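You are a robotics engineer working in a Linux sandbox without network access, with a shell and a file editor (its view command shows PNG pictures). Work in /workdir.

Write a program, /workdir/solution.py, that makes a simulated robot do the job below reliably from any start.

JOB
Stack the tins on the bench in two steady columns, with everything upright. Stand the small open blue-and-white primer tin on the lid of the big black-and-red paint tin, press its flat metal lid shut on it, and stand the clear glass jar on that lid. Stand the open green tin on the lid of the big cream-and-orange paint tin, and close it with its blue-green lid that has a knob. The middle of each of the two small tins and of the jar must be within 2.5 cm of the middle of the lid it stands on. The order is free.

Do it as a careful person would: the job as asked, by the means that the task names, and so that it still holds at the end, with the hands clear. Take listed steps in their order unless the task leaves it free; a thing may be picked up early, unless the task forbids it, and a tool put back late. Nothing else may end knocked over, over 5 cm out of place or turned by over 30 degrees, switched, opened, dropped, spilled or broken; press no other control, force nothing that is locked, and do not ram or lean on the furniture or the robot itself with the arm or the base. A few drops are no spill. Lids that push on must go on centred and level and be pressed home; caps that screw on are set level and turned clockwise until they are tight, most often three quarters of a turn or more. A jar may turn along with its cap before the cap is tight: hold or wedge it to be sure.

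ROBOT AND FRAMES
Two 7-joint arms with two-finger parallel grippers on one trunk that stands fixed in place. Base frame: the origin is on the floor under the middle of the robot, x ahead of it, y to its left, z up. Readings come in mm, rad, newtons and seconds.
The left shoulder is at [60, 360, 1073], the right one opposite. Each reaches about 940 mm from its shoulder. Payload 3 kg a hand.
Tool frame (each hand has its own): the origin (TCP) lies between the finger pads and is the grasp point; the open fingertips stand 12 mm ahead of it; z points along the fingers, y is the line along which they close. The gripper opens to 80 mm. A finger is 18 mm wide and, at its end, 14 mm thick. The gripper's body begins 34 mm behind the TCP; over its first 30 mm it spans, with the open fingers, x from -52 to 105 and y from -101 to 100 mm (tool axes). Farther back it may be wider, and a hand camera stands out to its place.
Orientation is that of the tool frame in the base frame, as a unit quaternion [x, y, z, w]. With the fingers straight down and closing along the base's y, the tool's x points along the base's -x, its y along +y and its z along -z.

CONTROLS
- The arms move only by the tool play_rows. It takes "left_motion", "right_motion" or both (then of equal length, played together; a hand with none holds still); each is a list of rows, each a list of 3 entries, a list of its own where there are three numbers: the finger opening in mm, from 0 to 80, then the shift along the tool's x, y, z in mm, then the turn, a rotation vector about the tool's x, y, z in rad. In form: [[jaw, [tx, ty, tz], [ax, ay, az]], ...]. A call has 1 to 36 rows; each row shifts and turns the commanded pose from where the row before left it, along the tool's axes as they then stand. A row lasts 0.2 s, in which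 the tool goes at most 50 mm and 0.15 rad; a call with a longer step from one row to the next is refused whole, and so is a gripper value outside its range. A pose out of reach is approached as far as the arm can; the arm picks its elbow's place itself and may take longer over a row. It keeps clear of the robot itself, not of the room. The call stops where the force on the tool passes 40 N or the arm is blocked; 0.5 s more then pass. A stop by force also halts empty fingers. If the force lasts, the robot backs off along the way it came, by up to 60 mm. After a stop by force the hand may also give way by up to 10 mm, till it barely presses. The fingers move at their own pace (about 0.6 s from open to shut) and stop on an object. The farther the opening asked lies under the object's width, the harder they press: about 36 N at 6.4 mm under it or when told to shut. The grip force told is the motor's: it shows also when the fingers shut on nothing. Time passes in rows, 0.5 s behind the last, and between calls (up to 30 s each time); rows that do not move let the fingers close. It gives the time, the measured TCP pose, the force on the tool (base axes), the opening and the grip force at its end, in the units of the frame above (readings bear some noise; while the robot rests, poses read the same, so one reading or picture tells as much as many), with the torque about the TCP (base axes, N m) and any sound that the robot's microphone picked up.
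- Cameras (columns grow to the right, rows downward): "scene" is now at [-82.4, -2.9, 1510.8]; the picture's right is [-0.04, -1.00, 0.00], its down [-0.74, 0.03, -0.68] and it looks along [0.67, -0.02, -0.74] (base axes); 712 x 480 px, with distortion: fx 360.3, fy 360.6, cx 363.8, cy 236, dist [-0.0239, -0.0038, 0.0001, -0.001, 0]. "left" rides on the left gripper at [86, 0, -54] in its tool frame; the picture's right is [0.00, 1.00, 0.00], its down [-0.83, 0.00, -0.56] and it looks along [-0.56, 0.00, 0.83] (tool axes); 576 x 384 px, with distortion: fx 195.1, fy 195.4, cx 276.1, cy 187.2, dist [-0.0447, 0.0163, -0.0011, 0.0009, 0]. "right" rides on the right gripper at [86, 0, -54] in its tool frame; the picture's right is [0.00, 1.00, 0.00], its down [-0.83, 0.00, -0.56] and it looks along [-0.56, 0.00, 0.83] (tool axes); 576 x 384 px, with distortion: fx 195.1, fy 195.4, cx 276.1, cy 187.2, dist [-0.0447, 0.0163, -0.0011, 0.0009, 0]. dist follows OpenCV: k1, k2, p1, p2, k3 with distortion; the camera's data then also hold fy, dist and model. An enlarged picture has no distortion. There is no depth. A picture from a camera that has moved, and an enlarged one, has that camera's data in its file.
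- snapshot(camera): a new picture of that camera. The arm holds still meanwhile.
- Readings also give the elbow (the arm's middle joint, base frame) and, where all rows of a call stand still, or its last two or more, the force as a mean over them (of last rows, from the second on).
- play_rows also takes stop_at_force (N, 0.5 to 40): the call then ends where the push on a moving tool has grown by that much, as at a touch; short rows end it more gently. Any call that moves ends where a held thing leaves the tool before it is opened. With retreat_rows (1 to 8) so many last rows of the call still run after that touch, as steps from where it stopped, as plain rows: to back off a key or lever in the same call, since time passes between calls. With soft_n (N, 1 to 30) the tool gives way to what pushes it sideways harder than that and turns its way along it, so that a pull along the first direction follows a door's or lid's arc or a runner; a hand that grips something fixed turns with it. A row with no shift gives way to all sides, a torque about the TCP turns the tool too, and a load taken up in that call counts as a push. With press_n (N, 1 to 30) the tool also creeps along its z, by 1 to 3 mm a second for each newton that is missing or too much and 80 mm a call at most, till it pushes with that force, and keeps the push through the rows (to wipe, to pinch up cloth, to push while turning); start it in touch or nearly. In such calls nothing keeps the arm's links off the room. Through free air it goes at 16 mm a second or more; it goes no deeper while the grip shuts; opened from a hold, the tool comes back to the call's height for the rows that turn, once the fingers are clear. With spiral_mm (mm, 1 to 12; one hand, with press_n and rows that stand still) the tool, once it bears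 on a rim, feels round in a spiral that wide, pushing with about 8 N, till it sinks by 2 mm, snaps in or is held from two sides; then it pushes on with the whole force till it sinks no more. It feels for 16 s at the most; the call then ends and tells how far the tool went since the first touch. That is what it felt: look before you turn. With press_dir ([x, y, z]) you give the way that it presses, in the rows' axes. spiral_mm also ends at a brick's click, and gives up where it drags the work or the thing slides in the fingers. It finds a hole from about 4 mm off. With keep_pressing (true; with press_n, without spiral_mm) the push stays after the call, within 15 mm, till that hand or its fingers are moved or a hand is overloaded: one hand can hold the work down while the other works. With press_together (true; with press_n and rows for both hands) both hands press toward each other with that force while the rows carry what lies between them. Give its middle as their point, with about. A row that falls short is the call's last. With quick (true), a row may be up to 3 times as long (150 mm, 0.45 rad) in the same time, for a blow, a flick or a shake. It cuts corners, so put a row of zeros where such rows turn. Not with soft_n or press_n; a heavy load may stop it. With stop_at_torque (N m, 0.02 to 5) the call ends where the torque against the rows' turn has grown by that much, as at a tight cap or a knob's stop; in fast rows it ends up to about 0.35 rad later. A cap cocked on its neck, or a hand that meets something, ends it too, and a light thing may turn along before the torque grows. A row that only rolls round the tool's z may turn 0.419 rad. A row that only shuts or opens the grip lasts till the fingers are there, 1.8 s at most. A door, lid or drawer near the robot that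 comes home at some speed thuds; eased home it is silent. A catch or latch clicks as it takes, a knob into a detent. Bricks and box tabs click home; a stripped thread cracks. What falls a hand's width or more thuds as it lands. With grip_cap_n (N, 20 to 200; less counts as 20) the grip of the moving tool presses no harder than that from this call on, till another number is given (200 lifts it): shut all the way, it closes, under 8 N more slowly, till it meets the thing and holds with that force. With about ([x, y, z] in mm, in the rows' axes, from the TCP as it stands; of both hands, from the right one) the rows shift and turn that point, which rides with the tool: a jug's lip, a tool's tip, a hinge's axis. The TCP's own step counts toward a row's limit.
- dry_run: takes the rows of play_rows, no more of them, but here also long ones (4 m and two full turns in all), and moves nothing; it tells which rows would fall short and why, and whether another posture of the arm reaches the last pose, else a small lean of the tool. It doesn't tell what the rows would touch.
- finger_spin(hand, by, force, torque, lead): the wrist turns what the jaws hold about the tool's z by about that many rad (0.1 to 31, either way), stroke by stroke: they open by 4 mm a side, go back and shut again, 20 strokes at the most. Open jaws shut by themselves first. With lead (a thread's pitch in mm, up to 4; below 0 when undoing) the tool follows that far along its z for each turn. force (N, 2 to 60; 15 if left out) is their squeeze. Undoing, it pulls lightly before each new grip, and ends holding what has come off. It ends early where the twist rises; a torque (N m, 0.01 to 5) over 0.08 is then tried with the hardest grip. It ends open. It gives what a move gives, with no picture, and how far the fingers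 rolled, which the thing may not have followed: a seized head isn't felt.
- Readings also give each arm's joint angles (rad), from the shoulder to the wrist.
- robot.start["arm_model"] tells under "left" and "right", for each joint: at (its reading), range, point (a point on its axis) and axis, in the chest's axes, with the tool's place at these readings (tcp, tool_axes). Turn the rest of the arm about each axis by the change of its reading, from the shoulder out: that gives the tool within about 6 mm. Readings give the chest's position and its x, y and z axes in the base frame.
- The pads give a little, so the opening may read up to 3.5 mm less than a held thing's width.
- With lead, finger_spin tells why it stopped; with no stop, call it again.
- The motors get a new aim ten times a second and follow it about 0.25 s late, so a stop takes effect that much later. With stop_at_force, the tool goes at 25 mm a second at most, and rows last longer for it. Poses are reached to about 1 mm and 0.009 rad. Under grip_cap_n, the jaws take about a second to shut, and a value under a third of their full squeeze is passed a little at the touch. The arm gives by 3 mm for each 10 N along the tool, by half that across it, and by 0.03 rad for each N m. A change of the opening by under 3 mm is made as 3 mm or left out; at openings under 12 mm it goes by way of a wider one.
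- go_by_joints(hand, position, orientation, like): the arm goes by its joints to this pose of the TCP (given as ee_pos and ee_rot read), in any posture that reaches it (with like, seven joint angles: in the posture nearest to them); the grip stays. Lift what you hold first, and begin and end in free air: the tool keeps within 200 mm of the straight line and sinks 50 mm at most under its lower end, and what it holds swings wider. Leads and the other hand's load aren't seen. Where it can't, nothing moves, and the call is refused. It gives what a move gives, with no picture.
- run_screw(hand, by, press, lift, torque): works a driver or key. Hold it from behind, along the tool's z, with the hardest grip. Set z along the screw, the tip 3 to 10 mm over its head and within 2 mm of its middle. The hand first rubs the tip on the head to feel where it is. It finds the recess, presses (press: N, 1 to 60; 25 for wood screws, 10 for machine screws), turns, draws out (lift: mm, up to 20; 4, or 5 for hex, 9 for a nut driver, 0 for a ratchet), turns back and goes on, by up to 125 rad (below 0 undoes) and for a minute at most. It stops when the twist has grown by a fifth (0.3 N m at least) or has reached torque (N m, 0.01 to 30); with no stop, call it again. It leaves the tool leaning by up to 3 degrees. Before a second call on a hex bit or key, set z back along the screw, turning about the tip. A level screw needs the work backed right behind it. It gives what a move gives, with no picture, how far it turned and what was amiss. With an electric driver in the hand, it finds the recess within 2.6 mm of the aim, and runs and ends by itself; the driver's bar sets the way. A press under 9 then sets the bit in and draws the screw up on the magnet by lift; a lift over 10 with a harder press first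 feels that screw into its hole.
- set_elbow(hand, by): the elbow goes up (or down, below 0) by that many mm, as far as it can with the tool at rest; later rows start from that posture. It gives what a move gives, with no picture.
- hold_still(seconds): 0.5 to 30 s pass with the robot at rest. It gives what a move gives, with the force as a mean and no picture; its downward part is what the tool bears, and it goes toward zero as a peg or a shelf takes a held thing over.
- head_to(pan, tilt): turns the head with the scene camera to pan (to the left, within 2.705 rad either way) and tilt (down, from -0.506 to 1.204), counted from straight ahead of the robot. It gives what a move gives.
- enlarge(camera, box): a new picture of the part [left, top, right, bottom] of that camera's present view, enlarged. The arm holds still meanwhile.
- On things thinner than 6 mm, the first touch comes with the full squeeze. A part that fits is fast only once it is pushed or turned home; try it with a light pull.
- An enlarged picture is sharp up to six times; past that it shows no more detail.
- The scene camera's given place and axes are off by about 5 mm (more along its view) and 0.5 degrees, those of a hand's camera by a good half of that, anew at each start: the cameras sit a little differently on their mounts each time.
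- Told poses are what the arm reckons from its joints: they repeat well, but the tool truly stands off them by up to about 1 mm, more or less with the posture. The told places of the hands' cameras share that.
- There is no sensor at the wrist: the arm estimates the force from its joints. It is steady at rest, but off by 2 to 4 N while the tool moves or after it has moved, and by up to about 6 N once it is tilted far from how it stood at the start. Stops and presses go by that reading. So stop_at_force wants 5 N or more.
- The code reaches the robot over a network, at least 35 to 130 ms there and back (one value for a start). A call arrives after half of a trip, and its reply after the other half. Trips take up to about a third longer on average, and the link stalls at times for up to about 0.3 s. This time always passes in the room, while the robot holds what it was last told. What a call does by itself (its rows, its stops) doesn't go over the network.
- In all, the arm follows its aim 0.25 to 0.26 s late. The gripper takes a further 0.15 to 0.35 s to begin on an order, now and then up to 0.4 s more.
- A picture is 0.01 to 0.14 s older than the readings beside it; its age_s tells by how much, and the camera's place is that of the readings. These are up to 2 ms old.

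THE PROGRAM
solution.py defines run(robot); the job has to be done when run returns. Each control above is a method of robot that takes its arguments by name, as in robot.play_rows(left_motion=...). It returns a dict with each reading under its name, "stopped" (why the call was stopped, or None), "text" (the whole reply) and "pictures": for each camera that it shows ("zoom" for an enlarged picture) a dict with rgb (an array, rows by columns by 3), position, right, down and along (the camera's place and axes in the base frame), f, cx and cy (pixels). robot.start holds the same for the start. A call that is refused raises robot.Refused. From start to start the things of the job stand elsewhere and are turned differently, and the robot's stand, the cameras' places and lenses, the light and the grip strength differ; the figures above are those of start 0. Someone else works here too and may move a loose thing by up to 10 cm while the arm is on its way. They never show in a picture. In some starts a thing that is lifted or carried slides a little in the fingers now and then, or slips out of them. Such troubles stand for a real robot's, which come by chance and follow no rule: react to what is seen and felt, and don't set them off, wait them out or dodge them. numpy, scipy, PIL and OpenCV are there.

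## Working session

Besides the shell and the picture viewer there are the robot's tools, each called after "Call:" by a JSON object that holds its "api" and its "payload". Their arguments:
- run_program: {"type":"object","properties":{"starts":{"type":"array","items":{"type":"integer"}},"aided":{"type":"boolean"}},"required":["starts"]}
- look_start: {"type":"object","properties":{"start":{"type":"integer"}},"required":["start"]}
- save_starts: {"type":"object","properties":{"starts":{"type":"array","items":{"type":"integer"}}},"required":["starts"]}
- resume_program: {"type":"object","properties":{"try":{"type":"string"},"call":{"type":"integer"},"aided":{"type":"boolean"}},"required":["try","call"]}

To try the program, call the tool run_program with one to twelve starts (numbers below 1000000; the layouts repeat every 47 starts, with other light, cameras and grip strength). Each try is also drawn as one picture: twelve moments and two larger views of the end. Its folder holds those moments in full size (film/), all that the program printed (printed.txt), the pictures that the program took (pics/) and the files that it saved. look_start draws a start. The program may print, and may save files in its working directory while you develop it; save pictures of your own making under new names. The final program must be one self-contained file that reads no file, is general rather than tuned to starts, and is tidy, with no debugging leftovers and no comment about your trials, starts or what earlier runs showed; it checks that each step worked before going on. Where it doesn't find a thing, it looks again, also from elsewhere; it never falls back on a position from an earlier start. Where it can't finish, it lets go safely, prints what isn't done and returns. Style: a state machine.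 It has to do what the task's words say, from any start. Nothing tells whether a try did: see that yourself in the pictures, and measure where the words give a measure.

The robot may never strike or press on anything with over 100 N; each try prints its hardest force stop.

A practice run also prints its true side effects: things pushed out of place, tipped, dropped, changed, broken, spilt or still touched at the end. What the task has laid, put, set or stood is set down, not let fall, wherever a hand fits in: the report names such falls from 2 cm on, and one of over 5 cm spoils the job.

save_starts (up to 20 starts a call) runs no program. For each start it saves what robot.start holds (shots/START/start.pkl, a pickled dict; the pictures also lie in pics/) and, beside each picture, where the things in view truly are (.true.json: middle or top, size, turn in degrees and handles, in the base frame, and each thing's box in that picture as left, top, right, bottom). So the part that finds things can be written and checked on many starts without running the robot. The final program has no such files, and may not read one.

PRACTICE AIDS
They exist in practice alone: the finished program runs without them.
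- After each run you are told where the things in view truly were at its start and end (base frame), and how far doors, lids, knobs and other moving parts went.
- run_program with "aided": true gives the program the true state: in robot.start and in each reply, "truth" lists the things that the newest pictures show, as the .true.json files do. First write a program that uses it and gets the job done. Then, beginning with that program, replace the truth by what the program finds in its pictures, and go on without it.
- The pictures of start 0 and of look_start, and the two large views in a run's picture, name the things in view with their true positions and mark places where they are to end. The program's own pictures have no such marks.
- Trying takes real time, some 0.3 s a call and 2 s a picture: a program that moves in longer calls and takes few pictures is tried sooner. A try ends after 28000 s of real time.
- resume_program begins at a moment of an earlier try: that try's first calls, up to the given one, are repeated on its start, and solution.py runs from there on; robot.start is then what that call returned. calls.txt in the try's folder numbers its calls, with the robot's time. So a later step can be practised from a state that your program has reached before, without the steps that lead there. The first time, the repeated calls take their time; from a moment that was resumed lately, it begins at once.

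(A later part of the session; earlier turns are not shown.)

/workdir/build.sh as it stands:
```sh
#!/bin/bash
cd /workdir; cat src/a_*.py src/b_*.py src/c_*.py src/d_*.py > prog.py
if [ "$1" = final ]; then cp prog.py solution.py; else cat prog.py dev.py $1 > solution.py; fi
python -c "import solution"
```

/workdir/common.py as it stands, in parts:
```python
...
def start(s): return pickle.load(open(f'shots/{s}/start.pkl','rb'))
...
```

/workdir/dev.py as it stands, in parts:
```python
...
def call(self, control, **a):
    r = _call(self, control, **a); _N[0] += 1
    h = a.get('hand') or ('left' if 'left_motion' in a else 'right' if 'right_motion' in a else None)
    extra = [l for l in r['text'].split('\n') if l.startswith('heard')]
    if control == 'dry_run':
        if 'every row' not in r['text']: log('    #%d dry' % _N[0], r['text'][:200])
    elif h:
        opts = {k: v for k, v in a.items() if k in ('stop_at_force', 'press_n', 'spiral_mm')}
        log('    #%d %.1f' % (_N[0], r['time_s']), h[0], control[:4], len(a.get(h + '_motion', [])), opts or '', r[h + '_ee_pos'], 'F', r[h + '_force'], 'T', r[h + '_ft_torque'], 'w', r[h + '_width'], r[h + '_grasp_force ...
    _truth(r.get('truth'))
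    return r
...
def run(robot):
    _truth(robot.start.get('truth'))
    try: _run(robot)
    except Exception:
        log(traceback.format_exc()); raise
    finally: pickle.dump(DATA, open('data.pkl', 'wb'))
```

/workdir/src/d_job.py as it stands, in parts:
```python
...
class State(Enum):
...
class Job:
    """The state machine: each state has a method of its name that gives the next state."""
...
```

View /workdir/runs/027_start106/film.png

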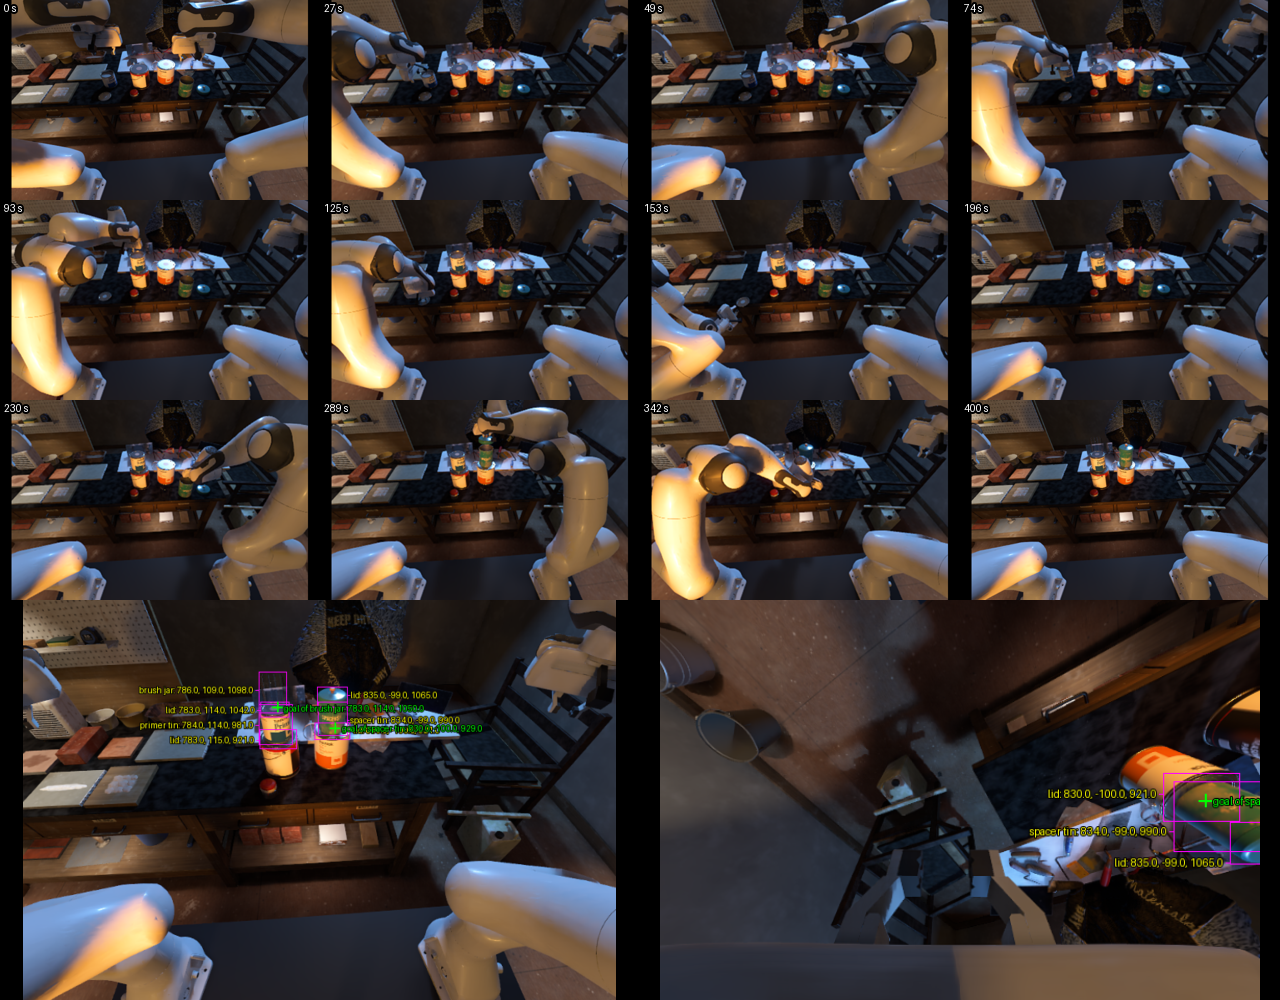

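Call:
{"api": "run_program", "payload": {"starts": [108,109,110,111,112,113,114,115]}}

```text
start 108: the program ran to its end; ended at 379 s after 235 calls; force stops 0; side effects: none; picture: runs/028_start108/film.png
truly, at the start (base frame, mm): primer tin middle [657.0, 308.0, 820.0], turned 124.0 degrees; lid middle [640.0, 74.0, 921.0], turned 81.0 degrees; lid middle [500.0, 400.0, 764.0], turned -90.0 degrees; brush jar middle [486.0, 16.0, 817.0], turned -133.0 degrees; spacer tin middle [475.0, -255.0, 829.0], turned 113.0 degrees; lid middle [680.0, -100.0, 921.0], turned -90.0 degrees; lid middle [520.0, -400.0, 784.0], turned -90.0 degrees; emulsion tin middle [680.0, -100.0, 840.0], turned -90.0 degrees; masonry paint tin middle [640.0, 74.0, 840.0], turned 81.0 degrees; dial middle [480.0, 160.0, 810.0], turned to 0.0 degrees (shut 0.0, open 355.0)
truly, at the end (base frame, mm): primer tin middle [639.0, 74.0, 981.0], turned 98.0 degrees; lid middle [640.0, 74.0, 921.0], turned 81.0 degrees; lid middle [637.0, 74.0, 1041.0], turned -118.0 degrees; brush jar middle [637.0, 75.0, 1098.0], turned -144.0 degrees; spacer tin middle [682.0, -102.0, 990.0], turned 124.0 degrees; lid middle [680.0, -100.0, 921.0], turned -90.0 degrees; lid middle [682.0, -101.0, 1065.0], turned -63.0 degrees
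truly, parts that move: dial turns from 0 (shut) to 355 (open) degrees: 0 at the start, 0 to 0 on the way, 0 at the end; fixings drawer slides from 0 (shut) to 330 (open) mm: 0 at the start, 0 to 0 on the way, 0 at the end; safety drawer slides from 0 (shut) to 330 (open) mm: 0 at the start, 0 to 0 on the way, 0 at the end

start 109: the program ran to its end; ended at 382 s after 229 calls; force stops 0; side effects: none; picture: runs/028_start109/film.png
truly, at the start (base frame, mm): primer tin middle [793.0, 299.0, 820.0], turned 143.0 degrees; lid middle [769.0, 125.0, 921.0], turned 168.0 degrees; lid middle [650.0, 450.0, 764.0], turned -90.0 degrees; brush jar middle [601.0, -214.0, 817.0], turned -6.0 degrees; spacer tin middle [628.0, -67.0, 829.0], turned 60.0 degrees; lid middle [830.0, -50.0, 921.0], turned -90.0 degrees; lid middle [670.0, -350.0, 784.0], turned -90.0 degrees; emulsion tin middle [830.0, -50.0, 840.0], turned -90.0 degrees
truly, at the end (base frame, mm): primer tin middle [771.0, 126.0, 981.0], turned 147.0 degrees; lid middle [769.0, 125.0, 921.0], turned 168.0 degrees; lid middle [772.0, 126.0, 1041.0], turned -130.0 degrees; brush jar middle [773.0, 125.0, 1098.0], turned -4.0 degrees; spacer tin middle [831.0, -45.0, 990.0], turned 77.0 degrees; lid middle [830.0, -50.0, 921.0], turned -90.0 degrees; lid middle [831.0, -45.0, 1066.0], turned -128.0 degrees
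truly, parts that move: dial turns from 0 (shut) to 355 (open) degrees: 0 at the start, 0 to 0 on the way, 0 at the end; fixings drawer slides from 0 (shut) to 330 (open) mm: 0 at the start, 0 to 0 on the way, 0 at the end; safety drawer slides from 0 (shut) to 330 (open) mm: 0 at the start, 0 to 0 on the way, 0 at the end

start 110: the program ran to its end; ended at 386 s after 222 calls; force stops 0; side effects: none; picture: runs/028_start110/film.png
truly, at the start (base frame, mm): primer tin middle [771.0, 324.0, 820.0], turned 29.0 degrees; lid middle [723.0, 140.0, 921.0], turned 82.0 degrees; lid middle [600.0, 350.0, 764.0], turned -90.0 degrees; brush jar middle [561.0, -312.0, 817.0], turned 125.0 degrees; spacer tin middle [606.0, -161.0, 829.0], turned 45.0 degrees; lid middle [780.0, -150.0, 921.0], turned -90.0 degrees; lid middle [620.0, -450.0, 784.0], turned -90.0 degrees; emulsion tin middle [780.0, -150.0, 840.0], turned -90.0 degrees; dial middle [580.0, 110.0, 810.0], turned to 0.0 degrees (shut 0.0, open 355.0); masonry paint tin middle [723.0, 140.0, 840.0], turned 82.0 degrees
truly, at the end (base frame, mm): primer tin middle [723.0, 140.0, 981.0], turned 12.0 degrees; lid middle [723.0, 140.0, 921.0], turned 82.0 degrees; lid middle [722.0, 140.0, 1041.0], turned -112.0 degrees; brush jar middle [724.0, 141.0, 1098.0], turned 144.0 degrees; spacer tin middle [781.0, -152.0, 990.0], turned 61.0 degrees; lid middle [780.0, -150.0, 921.0], turned -90.0 degrees; lid middle [781.0, -151.0, 1065.0], turned -43.0 degrees
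truly, parts that move: dial turns from 0 (shut) to 355 (open) degrees: 0 at the start, 0 to 0 on the way, 0 at the end; fixings drawer slides from 0 (shut) to 330 (open) mm: 0 at the start, 0 to 0 on the way, 0 at the end; safety drawer slides from 0 (shut) to 330 (open) mm: 0 at the start, 0 to 0 on the way, 0 at the end

start 111: the program ran to its end; ended at 387 s after 234 calls; force stops 0; side effects: none; picture: runs/028_start111/film.png
truly, at the start (base frame, mm): primer tin middle [766.0, 325.0, 820.0], turned -89.0 degrees; lid middle [731.0, 102.0, 921.0], turned -166.0 degrees; lid middle [600.0, 350.0, 764.0], turned -90.0 degrees; brush jar middle [630.0, -138.0, 817.0], turned 2.0 degrees; spacer tin middle [652.0, -307.0, 829.0], turned -67.0 degrees; lid middle [785.0, -119.0, 921.0], turned -14.0 degrees; lid middle [620.0, -450.0, 784.0], turned -90.0 degrees; dial middle [580.0, 110.0, 810.0], turned to 0.0 degrees (shut 0.0, open 355.0); setting timer middle [580.0, 110.0, 779.0], turned -90.0 degrees
truly, at the end (base frame, mm): primer tin middle [731.0, 102.0, 981.0], turned -107.0 degrees; lid middle [731.0, 102.0, 921.0], turned -166.0 degrees; lid middle [731.0, 103.0, 1041.0], turned -114.0 degrees; brush jar middle [730.0, 103.0, 1098.0], turned 11.0 degrees; spacer tin middle [786.0, -122.0, 990.0], turned -33.0 degrees; lid middle [785.0, -119.0, 921.0], turned -14.0 degrees; lid middle [786.0, -122.0, 1066.0], turned -62.0 degrees
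truly, parts that move: dial turns from 0 (shut) to 355 (open) degrees: 0 at the start, 0 to 0 on the way, 0 at the end; fixings drawer slides from 0 (shut) to 330 (open) mm: 0 at the start, 0 to 0 on the way, 0 at the end; safety drawer slides from 0 (shut) to 330 (open) mm: 0 at the start, 0 to 0 on the way, 0 at the end

start 112: the program ran to its end; ended at 403 s after 255 calls; force stops 0; side effects: none; picture: runs/028_start112/film.png
truly, at the start (base frame, mm): primer tin middle [650.0, 577.0, 820.0], turned -9.0 degrees; lid middle [739.0, 164.0, 921.0], turned 103.0 degrees; lid middle [600.0, 450.0, 764.0], turned -90.0 degrees; brush jar middle [607.0, -32.0, 817.0], turned -179.0 degrees; spacer tin middle [622.0, -177.0, 829.0], turned -16.0 degrees; lid middle [780.0, -50.0, 921.0], turned -90.0 degrees; lid middle [620.0, -350.0, 784.0], turned -90.0 degrees; dial middle [580.0, 210.0, 810.0], turned to 0.0 degrees (shut 0.0, open 355.0)
truly, at the end (base frame, mm): primer tin middle [739.0, 169.0, 981.0], turned -47.0 degrees; lid middle [739.0, 164.0, 921.0], turned 103.0 degrees; lid middle [738.0, 170.0, 1041.0], turned -124.0 degrees; brush jar middle [738.0, 171.0, 1098.0], turned 177.0 degrees; spacer tin middle [783.0, -50.0, 990.0], turned 13.0 degrees; lid middle [780.0, -50.0, 921.0], turned -90.0 degrees; lid middle [783.0, -50.0, 1066.0], turned -68.0 degrees
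truly, parts that move: dial turns from 0 (shut) to 355 (open) degrees: 0 at the start, 0 to 0 on the way, 0 at the end; fixings drawer slides from 0 (shut) to 330 (open) mm: 0 at the start, 0 to 0 on the way, 0 at the end; safety drawer slides from 0 (shut) to 330 (open) mm: 0 at the start, 0 to 0 on the way, 0 at the end; tiling drawer slides from 0 (shut) to 330 (open) mm: 0 at the start, 0 to 0 on the way, 0 at the end

start 113: the program ran to its end; ended at 365 s after 217 calls; force stops 0; side effects: none; picture: runs/028_start113/film.png
truly, at the start (base frame, mm): primer tin middle [784.0, 309.0, 820.0], turned 125.0 degrees; lid middle [760.0, 50.0, 921.0], turned -90.0 degrees; lid middle [600.0, 350.0, 764.0], turned -90.0 degrees; brush jar middle [598.0, -27.0, 817.0], turned 15.0 degrees; spacer tin middle [577.0, -276.0, 829.0], turned -87.0 degrees; lid middle [725.0, -267.0, 921.0], turned 175.0 degrees; lid middle [620.0, -450.0, 784.0], turned -90.0 degrees; dial middle [580.0, 110.0, 810.0], turned to 0.0 degrees (shut 0.0, open 355.0); setting timer middle [580.0, 110.0, 779.0], turned -90.0 degrees; masonry paint tin middle [760.0, 50.0, 840.0], turned -90.0 degrees
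truly, at the end (base frame, mm): primer tin middle [760.0, 50.0, 981.0], turned 125.0 degrees; lid middle [760.0, 50.0, 921.0], turned -90.0 degrees; lid middle [759.0, 49.0, 1042.0], turned -116.0 degrees; brush jar middle [764.0, 42.0, 1098.0], turned 3.0 degrees; spacer tin middle [723.0, -259.0, 990.0], turned -91.0 degrees; lid middle [725.0, -267.0, 921.0], turned 175.0 degrees; lid middle [723.0, -260.0, 1065.0], turned -70.0 degrees
truly, parts that move: dial turns from 0 (shut) to 355 (open) degrees: 0 at the start, 0 to 0 on the way, 0 at the end; fixings drawer slides from 0 (shut) to 330 (open) mm: 0 at the start, 0 to 0 on the way, 0 at the end; safety drawer slides from 0 (shut) to 330 (open) mm: 0 at the start, 0 to 0 on the way, 0 at the end

start 114: the program ran to its end; ended at 392 s after 236 calls; force stops 0; side effects: none; picture: runs/028_start114/film.png
truly, at the start (base frame, mm): primer tin middle [547.0, 328.0, 820.0], turned 166.0 degrees; lid middle [584.0, 173.0, 921.0], turned 93.0 degrees; lid middle [450.0, 450.0, 764.0], turned -90.0 degrees; brush jar middle [458.0, -106.0, 817.0], turned -75.0 degrees; spacer tin middle [591.0, -204.0, 829.0], turned -163.0 degrees; lid middle [630.0, -50.0, 921.0], turned -90.0 degrees; lid middle [470.0, -350.0, 784.0], turned -90.0 degrees; emulsion tin middle [630.0, -50.0, 840.0], turned -90.0 degrees; tan rag middle [713.0, -263.0, 765.0], its own corners [[738.0, -172.0, 769.0], [659.0, -294.0, 763.0], [740.0, -352.0, 767.0], [660.0, -232.0, 763.0]], 62% lying open; dial middle [430.0, 210.0, 810.0], turned to 0.0 degrees (shut 0.0, open 355.0); masonry paint tin middle [584.0, 173.0, 840.0], turned 93.0 degrees
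truly, at the end (base frame, mm): primer tin middle [583.0, 173.0, 981.0], turned 148.0 degrees; lid middle [584.0, 173.0, 921.0], turned 93.0 degrees; lid middle [582.0, 172.0, 1041.0], turned -111.0 degrees; brush jar middle [581.0, 172.0, 1098.0], turned -49.0 degrees; spacer tin middle [633.0, -50.0, 990.0], turned -151.0 degrees; lid middle [630.0, -50.0, 921.0], turned -90.0 degrees; lid middle [633.0, -50.0, 1065.0], turned -68.0 degrees
truly, parts that move: dial turns from 0 (shut) to 355 (open) degrees: 0 at the start, 0 to 0 on the way, 0 at the end; fixings drawer slides from 0 (shut) to 330 (open) mm: 0 at the start, 0 to 0 on the way, 0 at the end; safety drawer slides from 0 (shut) to 330 (open) mm: 0 at the start, 0 to 0 on the way, 0 at the end
CAP_GREEN: the lid with the knob left the fingers

start 115: the program ran to its end; ended at 386 s after 222 calls; force stops 0; side effects: none; picture: runs/028_start115/film.png
truly, at the start (base frame, mm): primer tin middle [804.0, 305.0, 820.0], turned 29.0 degrees; lid middle [786.0, 133.0, 921.0], turned -96.0 degrees; lid middle [650.0, 400.0, 764.0], turned -90.0 degrees; brush jar middle [618.0, -10.0, 817.0], turned 47.0 degrees; spacer tin middle [657.0, -177.0, 829.0], turned 176.0 degrees; lid middle [824.0, -130.0, 921.0], turned -95.0 degrees; lid middle [670.0, -400.0, 784.0], turned -90.0 degrees; dial middle [630.0, 160.0, 810.0], turned to 0.0 degrees (shut 0.0, open 355.0); setting timer middle [630.0, 160.0, 779.0], turned -90.0 degrees; masonry paint tin middle [786.0, 133.0, 840.0], turned -96.0 degrees; emulsion tin middle [824.0, -130.0, 840.0], turned -95.0 degrees
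truly, at the end (base frame, mm): primer tin middle [788.0, 132.0, 981.0], turned 15.0 degrees; lid middle [786.0, 133.0, 921.0], turned -96.0 degrees; lid middle [788.0, 132.0, 1042.0], turned -126.0 degrees; brush jar middle [793.0, 127.0, 1098.0], turned 33.0 degrees; spacer tin middle [825.0, -126.0, 990.0], turned -167.0 degrees; lid middle [824.0, -130.0, 921.0], turned -95.0 degrees; lid middle [825.0, -126.0, 1065.0], turned -69.0 degrees
truly, parts that move: dial turns from 0 (shut) to 355 (open) degrees: 0 at the start, 0 to 0 on the way, 0 at the end; fixings drawer slides from 0 (shut) to 330 (open) mm: 0 at the start, 0 to 0 on the way, 0 at the end; safety drawer slides from 0 (shut) to 330 (open) mm: 0 at the start, 0 to 0 on the way, 0 at the end
```

Call:
{"api": "run_program", "payload": {"starts": [116,117,118,119,120,121,122,123]}}

```text
start 116: the program ran to its end; ended at 373 s after 221 calls; force stops 0; side effects: none; picture: runs/029_start116/film.png
truly, at the start (base frame, mm): primer tin middle [782.0, 498.0, 820.0], turned -84.0 degrees; lid middle [755.0, 109.0, 921.0], turned -4.0 degrees; lid middle [650.0, 400.0, 764.0], turned -90.0 degrees; brush jar middle [631.0, -102.0, 817.0], turned 65.0 degrees; spacer tin middle [650.0, -252.0, 829.0], turned -166.0 degrees; lid middle [799.0, -77.0, 921.0], turned -160.0 degrees; lid middle [670.0, -400.0, 784.0], turned -90.0 degrees; dial middle [630.0, 160.0, 810.0], turned to 0.0 degrees (shut 0.0, open 355.0); setting timer middle [630.0, 160.0, 779.0], turned -90.0 degrees
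truly, at the end (base frame, mm): primer tin middle [755.0, 111.0, 981.0], turned -96.0 degrees; lid middle [755.0, 109.0, 921.0], turned -4.0 degrees; lid middle [754.0, 111.0, 1041.0], turned -127.0 degrees; brush jar middle [753.0, 111.0, 1098.0], turned 60.0 degrees; spacer tin middle [802.0, -71.0, 990.0], turned -133.0 degrees; lid middle [799.0, -77.0, 921.0], turned -160.0 degrees; lid middle [802.0, -71.0, 1065.0], turned -65.0 degrees
truly, parts that move: dial turns from 0 (shut) to 355 (open) degrees: 0 at the start, 0 to 0 on the way, 0 at the end; fixings drawer slides from 0 (shut) to 330 (open) mm: 0 at the start, 0 to 0 on the way, 0 at the end; safety drawer slides from 0 (shut) to 330 (open) mm: 0 at the start, 0 to 0 on the way, 0 at the end; tiling drawer slides from 0 (shut) to 330 (open) mm: 0 at the start, 0 to 0 on the way, 0 at the end

start 117: the program ran to its end; ended at 383 s after 225 calls; force stops 0; side effects: none; picture: runs/029_start117/film.png
truly, at the start (base frame, mm): primer tin middle [740.0, 300.0, 820.0], turned 160.0 degrees; lid middle [760.0, 100.0, 921.0], turned -90.0 degrees; lid middle [600.0, 400.0, 764.0], turned -90.0 degrees; brush jar middle [555.0, -23.0, 817.0], turned 107.0 degrees; spacer tin middle [579.0, -254.0, 829.0], turned -86.0 degrees; lid middle [774.0, -90.0, 921.0], turned -167.0 degrees; lid middle [620.0, -400.0, 784.0], turned -90.0 degrees; dial middle [580.0, 160.0, 810.0], turned to 0.0 degrees (shut 0.0, open 355.0); setting timer middle [580.0, 160.0, 779.0], turned -90.0 degrees; masonry paint tin middle [760.0, 100.0, 840.0], turned -90.0 degrees
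truly, at the end (base frame, mm): primer tin middle [760.0, 100.0, 981.0], turned 165.0 degrees; lid middle [760.0, 100.0, 921.0], turned -90.0 degrees; lid middle [759.0, 102.0, 1042.0], turned -120.0 degrees; brush jar middle [760.0, 101.0, 1098.0], turned 120.0 degrees; spacer tin middle [773.0, -85.0, 990.0], turned -55.0 degrees; lid middle [774.0, -90.0, 921.0], turned -167.0 degrees; lid middle [774.0, -86.0, 1065.0], turned -65.0 degrees
truly, parts that move: dial turns from 0 (shut) to 355 (open) degrees: 0 at the start, 0 to 0 on the way, 0 at the end; fixings drawer slides from 0 (shut) to 330 (open) mm: 0 at the start, 0 to 0 on the way, 0 at the end; safety drawer slides from 0 (shut) to 330 (open) mm: 0 at the start, 0 to 0 on the way, 0 at the end

start 118: the program ran to its end; ended at 392 s after 235 calls; force stops 0; side effects: none; picture: runs/029_start118/film.png
truly, at the start (base frame, mm): primer tin middle [844.0, 349.0, 820.0], turned -69.0 degrees; lid middle [810.0, 100.0, 921.0], turned -90.0 degrees; lid middle [650.0, 400.0, 764.0], turned -90.0 degrees; brush jar middle [675.0, 70.0, 817.0], turned 106.0 degrees; spacer tin middle [646.0, -217.0, 829.0], turned -79.0 degrees; lid middle [813.0, -91.0, 921.0], turned 179.0 degrees; lid middle [670.0, -400.0, 784.0], turned -90.0 degrees; dial middle [630.0, 160.0, 810.0], turned to 0.0 degrees (shut 0.0, open 355.0); setting timer middle [630.0, 160.0, 779.0], turned -90.0 degrees
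truly, at the end (base frame, mm): primer tin middle [810.0, 101.0, 981.0], turned -67.0 degrees; lid middle [810.0, 100.0, 921.0], turned -90.0 degrees; lid middle [809.0, 102.0, 1042.0], turned -126.0 degrees; brush jar middle [811.0, 101.0, 1098.0], turned 68.0 degrees; spacer tin middle [814.0, -91.0, 990.0], turned -53.0 degrees; lid middle [813.0, -91.0, 921.0], turned 179.0 degrees; lid middle [814.0, -91.0, 1066.0], turned -67.0 degrees
truly, parts that move: dial turns from 0 (shut) to 355 (open) degrees: 0 at the start, 0 to 0 on the way, 0 at the end; fixings drawer slides from 0 (shut) to 330 (open) mm: 0 at the start, 0 to 0 on the way, 0 at the end; safety drawer slides from 0 (shut) to 330 (open) mm: 0 at the start, 0 to 0 on the way, 0 at the end

start 119: the program ran to its end; ended at 377 s after 218 calls; force stops 0; side effects: none; picture: runs/029_start119/film.png
truly, at the start (base frame, mm): primer tin middle [793.0, 358.0, 820.0], turned -5.0 degrees; lid middle [732.0, 94.0, 921.0], turned -173.0 degrees; lid middle [600.0, 400.0, 764.0], turned -90.0 degrees; brush jar middle [642.0, -135.0, 817.0], turned -160.0 degrees; spacer tin middle [680.0, -250.0, 829.0], turned -90.0 degrees; lid middle [780.0, -100.0, 921.0], turned -90.0 degrees; lid middle [620.0, -400.0, 784.0], turned -90.0 degrees; dial middle [580.0, 160.0, 810.0], turned to 0.0 degrees (shut 0.0, open 355.0)
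truly, at the end (base frame, mm): primer tin middle [734.0, 96.0, 981.0], turned -25.0 degrees; lid middle [732.0, 94.0, 921.0], turned -173.0 degrees; lid middle [734.0, 96.0, 1041.0], turned -119.0 degrees; brush jar middle [740.0, 97.0, 1098.0], turned -155.0 degrees; spacer tin middle [783.0, -102.0, 990.0], turned -101.0 degrees; lid middle [780.0, -100.0, 921.0], turned -90.0 degrees; lid middle [783.0, -101.0, 1065.0], turned -69.0 degrees
truly, parts that move: dial turns from 0 (shut) to 355 (open) degrees: 0 at the start, 0 to 0 on the way, 0 at the end; fixings drawer slides from 0 (shut) to 330 (open) mm: 0 at the start, 0 to 0 on the way, 0 at the end; safety drawer slides from 0 (shut) to 330 (open) mm: 0 at the start, 0 to 0 on the way, 0 at the end

start 120: the program ran to its end; ended at 374 s after 225 calls; force stops 0; side effects: none; picture: runs/029_start120/film.png
truly, at the start (base frame, mm): primer tin middle [783.0, 356.0, 820.0], turned 103.0 degrees; lid middle [760.0, 150.0, 921.0], turned -90.0 degrees; lid middle [600.0, 450.0, 764.0], turned -90.0 degrees; brush jar middle [617.0, 35.0, 817.0], turned -87.0 degrees; spacer tin middle [583.0, -145.0, 829.0], turned 46.0 degrees; lid middle [780.0, -50.0, 921.0], turned -90.0 degrees; lid middle [620.0, -350.0, 784.0], turned -90.0 degrees; dial middle [580.0, 210.0, 810.0], turned to 0.0 degrees (shut 0.0, open 355.0); setting timer middle [580.0, 210.0, 779.0], turned -90.0 degrees; masonry paint tin middle [760.0, 150.0, 840.0], turned -90.0 degrees
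truly, at the end (base frame, mm): primer tin middle [759.0, 150.0, 981.0], turned 85.0 degrees; lid middle [760.0, 150.0, 921.0], turned -90.0 degrees; lid middle [759.0, 151.0, 1041.0], turned -127.0 degrees; brush jar middle [760.0, 149.0, 1098.0], turned -100.0 degrees; spacer tin middle [782.0, -50.0, 990.0], turned 28.0 degrees; lid middle [780.0, -50.0, 921.0], turned -90.0 degrees; lid middle [782.0, -50.0, 1065.0], turned -68.0 degrees
truly, parts that move: dial turns from 0 (shut) to 355 (open) degrees: 0 at the start, 0 to 0 on the way, 0 at the end; fixings drawer slides from 0 (shut) to 330 (open) mm: 0 at the start, 0 to 0 on the way, 0 at the end; safety drawer slides from 0 (shut) to 330 (open) mm: 0 at the start, 0 to 0 on the way, 0 at the end

start 121: the program ran to its end; ended at 379 s after 218 calls; force stops 0; side effects: none; picture: runs/029_start121/film.png
truly, at the start (base frame, mm): primer tin middle [737.0, 333.0, 820.0], turned -23.0 degrees; lid middle [760.0, 50.0, 921.0], turned -90.0 degrees; lid middle [600.0, 350.0, 764.0], turned -90.0 degrees; brush jar middle [608.0, -29.0, 817.0], turned -151.0 degrees; spacer tin middle [600.0, -208.0, 829.0], turned -85.0 degrees; lid middle [780.0, -150.0, 921.0], turned -90.0 degrees; lid middle [620.0, -450.0, 784.0], turned -90.0 degrees
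truly, at the end (base frame, mm): primer tin middle [761.0, 43.0, 981.0], turned -64.0 degrees; lid middle [760.0, 50.0, 921.0], turned -90.0 degrees; lid middle [760.0, 44.0, 1041.0], turned -117.0 degrees; brush jar middle [762.0, 40.0, 1098.0], turned -168.0 degrees; spacer tin middle [777.0, -147.0, 990.0], turned -65.0 degrees; lid middle [780.0, -150.0, 921.0], turned -90.0 degrees; lid middle [777.0, -147.0, 1066.0], turned -64.0 degrees
truly, parts that move: dial turns from 0 (shut) to 355 (open) degrees: 0 at the start, 0 to 0 on the way, 0 at the end; fixings drawer slides from 0 (shut) to 330 (open) mm: 0 at the start, 0 to 0 on the way, 0 at the end; safety drawer slides from 0 (shut) to 330 (open) mm: 0 at the start, 0 to 0 on the way, 0 at the end

start 122: the program ran to its end; ended at 470 s after 301 calls; force stops 0; side effects: none; picture: runs/029_start122/film.png
truly, at the start (base frame, mm): primer tin middle [726.0, 373.0, 820.0], turned -179.0 degrees; lid middle [742.0, 101.0, 921.0], turned -86.0 degrees; lid middle [600.0, 350.0, 764.0], turned -90.0 degrees; brush jar middle [585.0, -219.0, 817.0], turned 5.0 degrees; spacer tin middle [715.0, -319.0, 829.0], turned 85.0 degrees; lid middle [724.0, -78.0, 921.0], turned -4.0 degrees; lid middle [620.0, -450.0, 784.0], turned -90.0 degrees; emulsion tin middle [724.0, -78.0, 840.0], turned -4.0 degrees; dial middle [580.0, 110.0, 810.0], turned to 0.0 degrees (shut 0.0, open 355.0)
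truly, at the end (base frame, mm): primer tin middle [744.0, 101.0, 981.0], turned 160.0 degrees; lid middle [742.0, 101.0, 921.0], turned -86.0 degrees; lid middle [743.0, 102.0, 1041.0], turned -114.0 degrees; brush jar middle [645.0, -157.0, 817.0], turned 24.0 degrees; spacer tin middle [726.0, -77.0, 990.0], turned 99.0 degrees; lid middle [724.0, -78.0, 921.0], turned -4.0 degrees; lid middle [726.0, -77.0, 1065.0], turned -58.0 degrees
truly, parts that move: dial turns from 0 (shut) to 355 (open) degrees: 0 at the start, 0 to 0 on the way, 0 at the end; fixings drawer slides from 0 (shut) to 330 (open) mm: 0 at the start, 0 to 0 on the way, 0 at the end; safety drawer slides from 0 (shut) to 330 (open) mm: 0 at the start, 0 to 0 on the way, 0 at the end; tiling drawer slides from 0 (shut) to 330 (open) mm: 0 at the start, 0 to 0 on the way, 0 at the end
STAND_JAR: the left arm can't get to [ 757.  135. 1188.]
STAND_JAR: the left arm can't get to [ 757.  135. 1190.]
STAND_JAR: the left arm can't get to [ 625. -129.  967.]
STAND_JAR: the left arm can't get to [ 625. -129.  967.]
STAND_JAR: the left arm can't get to [ 625. -129.  967.]
STAND_JAR: the left arm can't get to [ 625. -129.  967.]
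Not done: the glass jar isn't in place on the flat metal lid.

start 123: the program ran to its end; ended at 386 s after 237 calls; force stops 0; side effects: none; picture: runs/029_start123/film.png
truly, at the start (base frame, mm): primer tin middle [739.0, 351.0, 820.0], turned -50.0 degrees; lid middle [742.0, 152.0, 921.0], turned -87.0 degrees; lid middle [600.0, 400.0, 764.0], turned -90.0 degrees; brush jar middle [582.0, -113.0, 817.0], turned 36.0 degrees; spacer tin middle [689.0, -257.0, 829.0], turned 81.0 degrees; lid middle [750.0, -106.0, 921.0], turned -177.0 degrees; lid middle [620.0, -400.0, 784.0], turned -90.0 degrees; dial middle [580.0, 160.0, 810.0], turned to 0.0 degrees (shut 0.0, open 355.0); setting timer middle [580.0, 160.0, 779.0], turned -90.0 degrees
truly, at the end (base frame, mm): primer tin middle [746.0, 153.0, 981.0], turned -73.0 degrees; lid middle [742.0, 152.0, 921.0], turned -87.0 degrees; lid middle [746.0, 154.0, 1041.0], turned -114.0 degrees; brush jar middle [748.0, 153.0, 1098.0], turned 53.0 degrees; spacer tin middle [752.0, -109.0, 990.0], turned 71.0 degrees; lid middle [750.0, -106.0, 921.0], turned -177.0 degrees; lid middle [752.0, -109.0, 1065.0], turned -67.0 degrees
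truly, parts that move: dial turns from 0 (shut) to 355 (open) degrees: 0 at the start, 0 to 0 on the way, 0 at the end; fixings drawer slides from 0 (shut) to 330 (open) mm: 0 at the start, 0 to 0 on the way, 0 at the end; safety drawer slides from 0 (shut) to 330 (open) mm: 0 at the start, 0 to 0 on the way, 0 at the end
```

Call:
{"api": "run_program", "payload": {"starts": [124,125,126,127,128,129,130,131]}}

```text
start 124: the program ran to its end; ended at 371 s after 268 calls; force stops 0; side effects: none; picture: runs/030_start124/film.png
truly, at the start (base frame, mm): primer tin middle [858.0, -88.0, 820.0], turned 163.0 degrees; lid middle [608.0, -467.0, 921.0], turned -135.0 degrees; lid middle [707.0, -141.0, 764.0], turned -135.0 degrees; brush jar middle [423.0, -420.0, 817.0], turned -4.0 degrees; spacer tin middle [272.0, -561.0, 829.0], turned 152.0 degrees; lid middle [481.0, -622.0, 921.0], turned -135.0 degrees; emulsion tin middle [481.0, -622.0, 840.0], turned -135.0 degrees; masonry paint tin middle [608.0, -467.0, 840.0], turned -135.0 degrees; dial middle [523.0, -297.0, 810.0], turned to 0.0 degrees (shut 0.0, open 355.0); setting timer middle [523.0, -297.0, 779.0], turned -135.0 degrees
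truly, at the end (base frame, mm): primer tin middle [610.0, -466.0, 981.0], turned 114.0 degrees; lid middle [608.0, -467.0, 921.0], turned -135.0 degrees; lid middle [609.0, -466.0, 1041.0], turned -164.0 degrees; brush jar middle [610.0, -466.0, 1098.0], turned -1.0 degrees; spacer tin middle [480.0, -626.0, 990.0], turned 121.0 degrees; lid middle [481.0, -622.0, 921.0], turned -135.0 degrees; lid middle [480.0, -626.0, 1065.0], turned -97.0 degrees
truly, parts that move: dial turns from 0 (shut) to 355 (open) degrees: 0 at the start, 0 to 0 on the way, 0 at the end; safety drawer slides from 0 (shut) to 330 (open) mm: 0 at the start, 0 to 0 on the way, 0 at the end; fixings drawer slides from 0 (shut) to 330 (open) mm: 0 at the start, 0 to 0 on the way, 0 at the end; tiling drawer slides from 0 (shut) to 330 (open) mm: 0 at the start, 0 to 0 on the way, 0 at the end
CAP_GREEN: the lid with the knob left the fingers

start 125: the program ran to its end; ended at 379 s after 223 calls; force stops 0; side effects: none; picture: runs/030_start125/film.png
truly, at the start (base frame, mm): primer tin middle [726.0, 329.0, 820.0], turned 64.0 degrees; lid middle [760.0, 50.0, 921.0], turned -90.0 degrees; lid middle [600.0, 350.0, 764.0], turned -90.0 degrees; brush jar middle [585.0, 20.0, 817.0], turned 100.0 degrees; spacer tin middle [583.0, -232.0, 829.0], turned 76.0 degrees; lid middle [754.0, -156.0, 921.0], turned 103.0 degrees; lid middle [620.0, -450.0, 784.0], turned -90.0 degrees; dial middle [580.0, 110.0, 810.0], turned to 0.0 degrees (shut 0.0, open 355.0); emulsion tin middle [754.0, -156.0, 840.0], turned 103.0 degrees
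truly, at the end (base frame, mm): primer tin middle [759.0, 48.0, 981.0], turned 24.0 degrees; lid middle [760.0, 50.0, 921.0], turned -90.0 degrees; lid middle [757.0, 49.0, 1042.0], turned -117.0 degrees; brush jar middle [759.0, 46.0, 1098.0], turned 84.0 degrees; spacer tin middle [757.0, -154.0, 990.0], turned 81.0 degrees; lid middle [754.0, -156.0, 921.0], turned 103.0 degrees; lid middle [757.0, -154.0, 1066.0], turned -64.0 degrees
truly, parts that move: dial turns from 0 (shut) to 355 (open) degrees: 0 at the start, 0 to 0 on the way, 0 at the end; fixings drawer slides from 0 (shut) to 330 (open) mm: 0 at the start, 0 to 0 on the way, 0 at the end; safety drawer slides from 0 (shut) to 330 (open) mm: 0 at the start, 0 to 0 on the way, 0 at the end

start 126: the program ran to its end; ended at 427 s after 248 calls; force stops 0; side effects: none; picture: runs/030_start126/film.png
truly, at the start (base frame, mm): primer tin middle [759.0, 592.0, 820.0], turned 116.0 degrees; lid middle [784.0, 219.0, 921.0], turned 102.0 degrees; lid middle [650.0, 450.0, 764.0], turned -90.0 degrees; brush jar middle [613.0, -44.0, 817.0], turned -147.0 degrees; spacer tin middle [801.0, -378.0, 829.0], turned -88.0 degrees; lid middle [816.0, -38.0, 921.0], turned 8.0 degrees; lid middle [670.0, -350.0, 784.0], turned -90.0 degrees; dial middle [630.0, 210.0, 810.0], turned to 0.0 degrees (shut 0.0, open 355.0)
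truly, at the end (base frame, mm): primer tin middle [785.0, 220.0, 981.0], turned 90.0 degrees; lid middle [784.0, 219.0, 921.0], turned 102.0 degrees; lid middle [785.0, 221.0, 1042.0], turned -123.0 degrees; brush jar middle [787.0, 221.0, 1098.0], turned -144.0 degrees; spacer tin middle [819.0, -37.0, 990.0], turned -40.0 degrees; lid middle [816.0, -38.0, 921.0], turned 8.0 degrees; lid middle [819.0, -37.0, 1066.0], turned -77.0 degrees
truly, parts that move: dial turns from 0 (shut) to 355 (open) degrees: 0 at the start, 0 to 0 on the way, 0 at the end; fixings drawer slides from 0 (shut) to 330 (open) mm: 0 at the start, 0 to 0 on the way, 0 at the end; safety drawer slides from 0 (shut) to 330 (open) mm: 0 at the start, 0 to 0 on the way, 0 at the end; tiling drawer slides from 0 (shut) to 330 (open) mm: 0 at the start, 0 to 0 on the way, 0 at the end
CAP_GREEN: the lid with the knob left the fingers

start 127: the program ran to its end; ended at 385 s after 227 calls; force stops 0; side effects: none; picture: runs/030_start127/film.png
truly, at the start (base frame, mm): primer tin middle [728.0, 303.0, 820.0], turned 47.0 degrees; lid middle [741.0, 119.0, 921.0], turned -169.0 degrees; lid middle [600.0, 400.0, 764.0], turned -90.0 degrees; brush jar middle [581.0, 3.0, 817.0], turned -76.0 degrees; spacer tin middle [711.0, -263.0, 829.0], turned -78.0 degrees; lid middle [739.0, -88.0, 921.0], turned -109.0 degrees; lid middle [620.0, -400.0, 784.0], turned -90.0 degrees
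truly, at the end (base frame, mm): primer tin middle [744.0, 120.0, 981.0], turned 32.0 degrees; lid middle [741.0, 119.0, 921.0], turned -169.0 degrees; lid middle [743.0, 120.0, 1041.0], turned -117.0 degrees; brush jar middle [744.0, 120.0, 1098.0], turned -84.0 degrees; spacer tin middle [740.0, -87.0, 990.0], turned -62.0 degrees; lid middle [739.0, -88.0, 921.0], turned -109.0 degrees; lid middle [740.0, -86.0, 1065.0], turned -64.0 degrees
truly, parts that move: dial turns from 0 (shut) to 355 (open) degrees: 0 at the start, 0 to 0 on the way, 0 at the end; fixings drawer slides from 0 (shut) to 330 (open) mm: 0 at the start, 0 to 0 on the way, 0 at the end; safety drawer slides from 0 (shut) to 330 (open) mm: 0 at the start, 0 to 0 on the way, 0 at the end

start 128: the program ran to its end; ended at 445 s after 259 calls; force stops 0; side effects: none; picture: runs/030_start128/film.png
truly, at the start (base frame, mm): primer tin middle [726.0, 501.0, 820.0], turned -63.0 degrees; lid middle [760.0, 100.0, 921.0], turned -90.0 degrees; lid middle [600.0, 400.0, 764.0], turned -90.0 degrees; brush jar middle [562.0, -185.0, 817.0], turned -67.0 degrees; spacer tin middle [715.0, -257.0, 829.0], turned -25.0 degrees; lid middle [780.0, -100.0, 921.0], turned -90.0 degrees; lid middle [620.0, -400.0, 784.0], turned -90.0 degrees; dial middle [580.0, 160.0, 810.0], turned to 0.0 degrees (shut 0.0, open 355.0); setting timer middle [580.0, 160.0, 779.0], turned -90.0 degrees
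truly, at the end (base frame, mm): primer tin middle [759.0, 101.0, 981.0], turned -83.0 degrees; lid middle [760.0, 100.0, 921.0], turned -90.0 degrees; lid middle [757.0, 101.0, 1042.0], turned -117.0 degrees; brush jar middle [759.0, 102.0, 1098.0], turned -40.0 degrees; spacer tin middle [780.0, -100.0, 990.0], turned -34.0 degrees; lid middle [780.0, -100.0, 921.0], turned -90.0 degrees; lid middle [780.0, -100.0, 1066.0], turned -61.0 degrees
truly, parts that move: dial turns from 0 (shut) to 355 (open) degrees: 0 at the start, 0 to 0 on the way, 0 at the end; fixings drawer slides from 0 (shut) to 330 (open) mm: 0 at the start, 0 to 0 on the way, 0 at the end; safety drawer slides from 0 (shut) to 330 (open) mm: 0 at the start, 0 to 0 on the way, 0 at the end; tiling drawer slides from 0 (shut) to 330 (open) mm: 0 at the start, 0 to 0 on the way, 0 at the end
STAND_PRIMER: the primer tin left the fingers
CAP_GREEN: the lid with the knob left the fingers

start 129: the program ran to its end; ended at 393 s after 237 calls; force stops 0; side effects: none; picture: runs/030_start129/film.png
truly, at the start (base frame, mm): primer tin middle [750.0, 335.0, 820.0], turned -83.0 degrees; lid middle [714.0, 92.0, 921.0], turned 85.0 degrees; lid middle [600.0, 350.0, 764.0], turned -90.0 degrees; brush jar middle [645.0, -84.0, 817.0], turned -79.0 degrees; spacer tin middle [602.0, -257.0, 829.0], turned 167.0 degrees; lid middle [780.0, -150.0, 921.0], turned -90.0 degrees; lid middle [620.0, -450.0, 784.0], turned -90.0 degrees; emulsion tin middle [780.0, -150.0, 840.0], turned -90.0 degrees
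truly, at the end (base frame, mm): primer tin middle [714.0, 90.0, 981.0], turned -100.0 degrees; lid middle [714.0, 92.0, 921.0], turned 85.0 degrees; lid middle [714.0, 91.0, 1041.0], turned -114.0 degrees; brush jar middle [714.0, 90.0, 1098.0], turned -71.0 degrees; spacer tin middle [779.0, -147.0, 990.0], turned -165.0 degrees; lid middle [780.0, -150.0, 921.0], turned -90.0 degrees; lid middle [779.0, -147.0, 1065.0], turned -61.0 degrees
truly, parts that move: dial turns from 0 (shut) to 355 (open) degrees: 0 at the start, 0 to 0 on the way, 0 at the end; fixings drawer slides from 0 (shut) to 330 (open) mm: 0 at the start, 0 to 0 on the way, 0 at the end; safety drawer slides from 0 (shut) to 330 (open) mm: 0 at the start, 0 to 0 on the way, 0 at the end
CAP_GREEN: the lid with the knob left the fingers

start 130: the program ran to its end; ended at 378 s after 219 calls; force stops 0; side effects: none; picture: runs/030_start130/film.png
truly, at the start (base frame, mm): primer tin middle [774.0, 335.0, 820.0], turned 46.0 degrees; lid middle [726.0, 137.0, 921.0], turned -63.0 degrees; lid middle [600.0, 400.0, 764.0], turned -90.0 degrees; brush jar middle [569.0, -62.0, 817.0], turned 177.0 degrees; spacer tin middle [642.0, -238.0, 829.0], turned 108.0 degrees; lid middle [757.0, -71.0, 921.0], turned 170.0 degrees; lid middle [620.0, -400.0, 784.0], turned -90.0 degrees; emulsion tin middle [757.0, -71.0, 840.0], turned 170.0 degrees; dial middle [580.0, 160.0, 810.0], turned to 0.0 degrees (shut 0.0, open 355.0); setting timer middle [580.0, 160.0, 779.0], turned -90.0 degrees; masonry paint tin middle [726.0, 137.0, 840.0], turned -63.0 degrees
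truly, at the end (base frame, mm): primer tin middle [725.0, 136.0, 981.0], turned 26.0 degrees; lid middle [726.0, 137.0, 921.0], turned -63.0 degrees; lid middle [722.0, 136.0, 1041.0], turned -118.0 degrees; brush jar middle [721.0, 137.0, 1098.0], turned -141.0 degrees; spacer tin middle [761.0, -70.0, 990.0], turned 125.0 degrees; lid middle [757.0, -71.0, 921.0], turned 170.0 degrees; lid middle [762.0, -70.0, 1065.0], turned -63.0 degrees
truly, parts that move: dial turns from 0 (shut) to 355 (open) degrees: 0 at the start, 0 to 0 on the way, 0 at the end; fixings drawer slides from 0 (shut) to 330 (open) mm: 0 at the start, 0 to 0 on the way, 0 at the end; safety drawer slides from 0 (shut) to 330 (open) mm: 0 at the start, 0 to 0 on the way, 0 at the end

start 131: the program ran to its end; ended at 394 s after 241 calls; force stops 0; side effects: none; picture: runs/030_start131/film.png
truly, at the start (base frame, mm): primer tin middle [752.0, 320.0, 820.0], turned 63.0 degrees; lid middle [712.0, 139.0, 921.0], turned 0.0 degrees; lid middle [600.0, 400.0, 764.0], turned -90.0 degrees; brush jar middle [549.0, -15.0, 817.0], turned 175.0 degrees; spacer tin middle [720.0, -263.0, 829.0], turned 20.0 degrees; lid middle [735.0, -85.0, 921.0], turned 17.0 degrees; lid middle [620.0, -400.0, 784.0], turned -90.0 degrees; emulsion tin middle [735.0, -85.0, 840.0], turned 17.0 degrees
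truly, at the end (base frame, mm): primer tin middle [714.0, 143.0, 981.0], turned 40.0 degrees; lid middle [712.0, 139.0, 921.0], turned 0.0 degrees; lid middle [714.0, 143.0, 1041.0], turned -116.0 degrees; brush jar middle [722.0, 140.0, 1098.0], turned -176.0 degrees; spacer tin middle [735.0, -85.0, 990.0], turned 35.0 degrees; lid middle [735.0, -85.0, 921.0], turned 17.0 degrees; lid middle [735.0, -84.0, 1065.0], turned -65.0 degrees
truly, parts that move: dial turns from 0 (shut) to 355 (open) degrees: 0 at the start, 0 to 0 on the way, 0 at the end; fixings drawer slides from 0 (shut) to 330 (open) mm: 0 at the start, 0 to 0 on the way, 0 at the end; safety drawer slides from 0 (shut) to 330 (open) mm: 0 at the start, 0 to 0 on the way, 0 at the end
STAND_PRIMER: the primer tin left the fingers
```

```bash
cd /workdir; ./build.sh; tail -n +195 runs/029_start122/calls.txt | cut -c1-200 | head -50
```

```text
195 324.6 s play_rows
196 326.6 s play_rows
197 326.6 s snapshot
198 326.8 s enlarge
199 330.4 s play_rows
200 330.5 s snapshot
201 331.9 s play_rows
202 332.0 s enlarge
203 332.1 s snapshot
204 332.4 s dry_run
205 332.5 s dry_run
206 334.4 s play_rows
207 338.2 s play_rows
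208 338.2 s enlarge
209 338.5 s dry_run
210 341.6 s play_rows
211 343.6 s play_rows
212 343.6 s snapshot
213 343.8 s enlarge
214 347.5 s play_rows
215 347.6 s snapshot
216 350.0 s play_rows
217 351.5 s play_rows
218 351.6 s snapshot
219 353.8 s play_rows
220 353.9 s dry_run
221 354.0 s dry_run
222 357.0 s play_rows
223 357.9 s play_rows
224 361.3 s play_rows
225 369.2 s play_rows
226 370.8 s play_rows
227 370.9 s dry_run
228 373.0 s play_rows
229 379.2 s play_rows
230 380.7 s play_rows
231 380.8 s snapshot
232 380.9 s enlarge
233 381.2 s enlarge
234 381.5 s dry_run
235 381.6 s dry_run
236 386.5 s play_rows
237 386.6 s enlarge
238 386.8 s dry_run
239 390.0 s play_rows
240 391.9 s play_rows
241 392.0 s snapshot
242 392.2 s enlarge
243 395.7 s play_rows
244 395.8 s snapshot
```

Call:
{"api": "run_program", "payload": {"starts": [122], "aided": true}}

```text
start 122: the program ran to its end; ended at 381 s after 226 calls; force stops 0; side effects: none; picture: runs/031_start122/film.png
truly, at the start (base frame, mm): primer tin middle [726.0, 373.0, 820.0], turned -179.0 degrees; lid middle [742.0, 101.0, 921.0], turned -86.0 degrees; lid middle [600.0, 350.0, 764.0], turned -90.0 degrees; brush jar middle [585.0, -219.0, 817.0], turned 5.0 degrees; spacer tin middle [715.0, -319.0, 829.0], turned 85.0 degrees; lid middle [724.0, -78.0, 921.0], turned -4.0 degrees; lid middle [620.0, -450.0, 784.0], turned -90.0 degrees; emulsion tin middle [724.0, -78.0, 840.0], turned -4.0 degrees; dial middle [580.0, 110.0, 810.0], turned to 0.0 degrees (shut 0.0, open 355.0)
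truly, at the end (base frame, mm): primer tin middle [743.0, 101.0, 981.0], turned 158.0 degrees; lid middle [742.0, 101.0, 921.0], turned -86.0 degrees; lid middle [742.0, 102.0, 1041.0], turned -113.0 degrees; brush jar middle [745.0, 101.0, 1098.0], turned 4.0 degrees; spacer tin middle [724.0, -77.0, 990.0], turned 104.0 degrees; lid middle [724.0, -78.0, 921.0], turned -4.0 degrees; lid middle [725.0, -76.0, 1065.0], turned -58.0 degrees
truly, parts that move: dial turns from 0 (shut) to 355 (open) degrees: 0 at the start, 0 to 0 on the way, 0 at the end; fixings drawer slides from 0 (shut) to 330 (open) mm: 0 at the start, 0 to 0 on the way, 0 at the end; safety drawer slides from 0 (shut) to 330 (open) mm: 0 at the start, 0 to 0 on the way, 0 at the end; tiling drawer slides from 0 (shut) to 330 (open) mm: 0 at the start, 0 to 0 on the way, 0 at the end
```

```bash
cd /workdir && cat > x_jar.py <<'EOF'

def _run(robot):
    for c in ('scene', 'left', 'right'):
        robot.start.setdefault('pictures', {})[c] = robot.snapshot(camera=c)['pictures'][c]
    job = Job(robot); w = job.world
    for a, q in (('left', [0.091, -0.23, 0.084, 2.042, 0.017, 1.33, 0.169]), ('right', [0.14, -0.244, 0.148, 1.92, 0.035, 1.464, 0.279])): job.arms[a].home_posture = q
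    for k, v in {'black': (742, 101, 762), 'cream': (724, -78, 762), 'primer': (744, 101, 923), 'flat lid': (743, 102, 1040), 'green': (726, -77, 923), 'knob lid': (726, -77, 1044), 'timer': (580, 110, 762), 'jar': (645, -157, 762)}.items(): w.feet[k] = np.array(v, float)
    w.shut = {'flat lid', 'knob lid'}; job.tries[State.CALIBRATE] = 1; job.tries[State.SURVEY] = 1
    job.eyes.sort_lookalikes = lambda: None
    job.run()
EOF
sed -i "s/r\['text'\]\[:200\])/r['text'][:600])/" dev.py; ./build.sh x_jar.py
```

```text
(no output)
```

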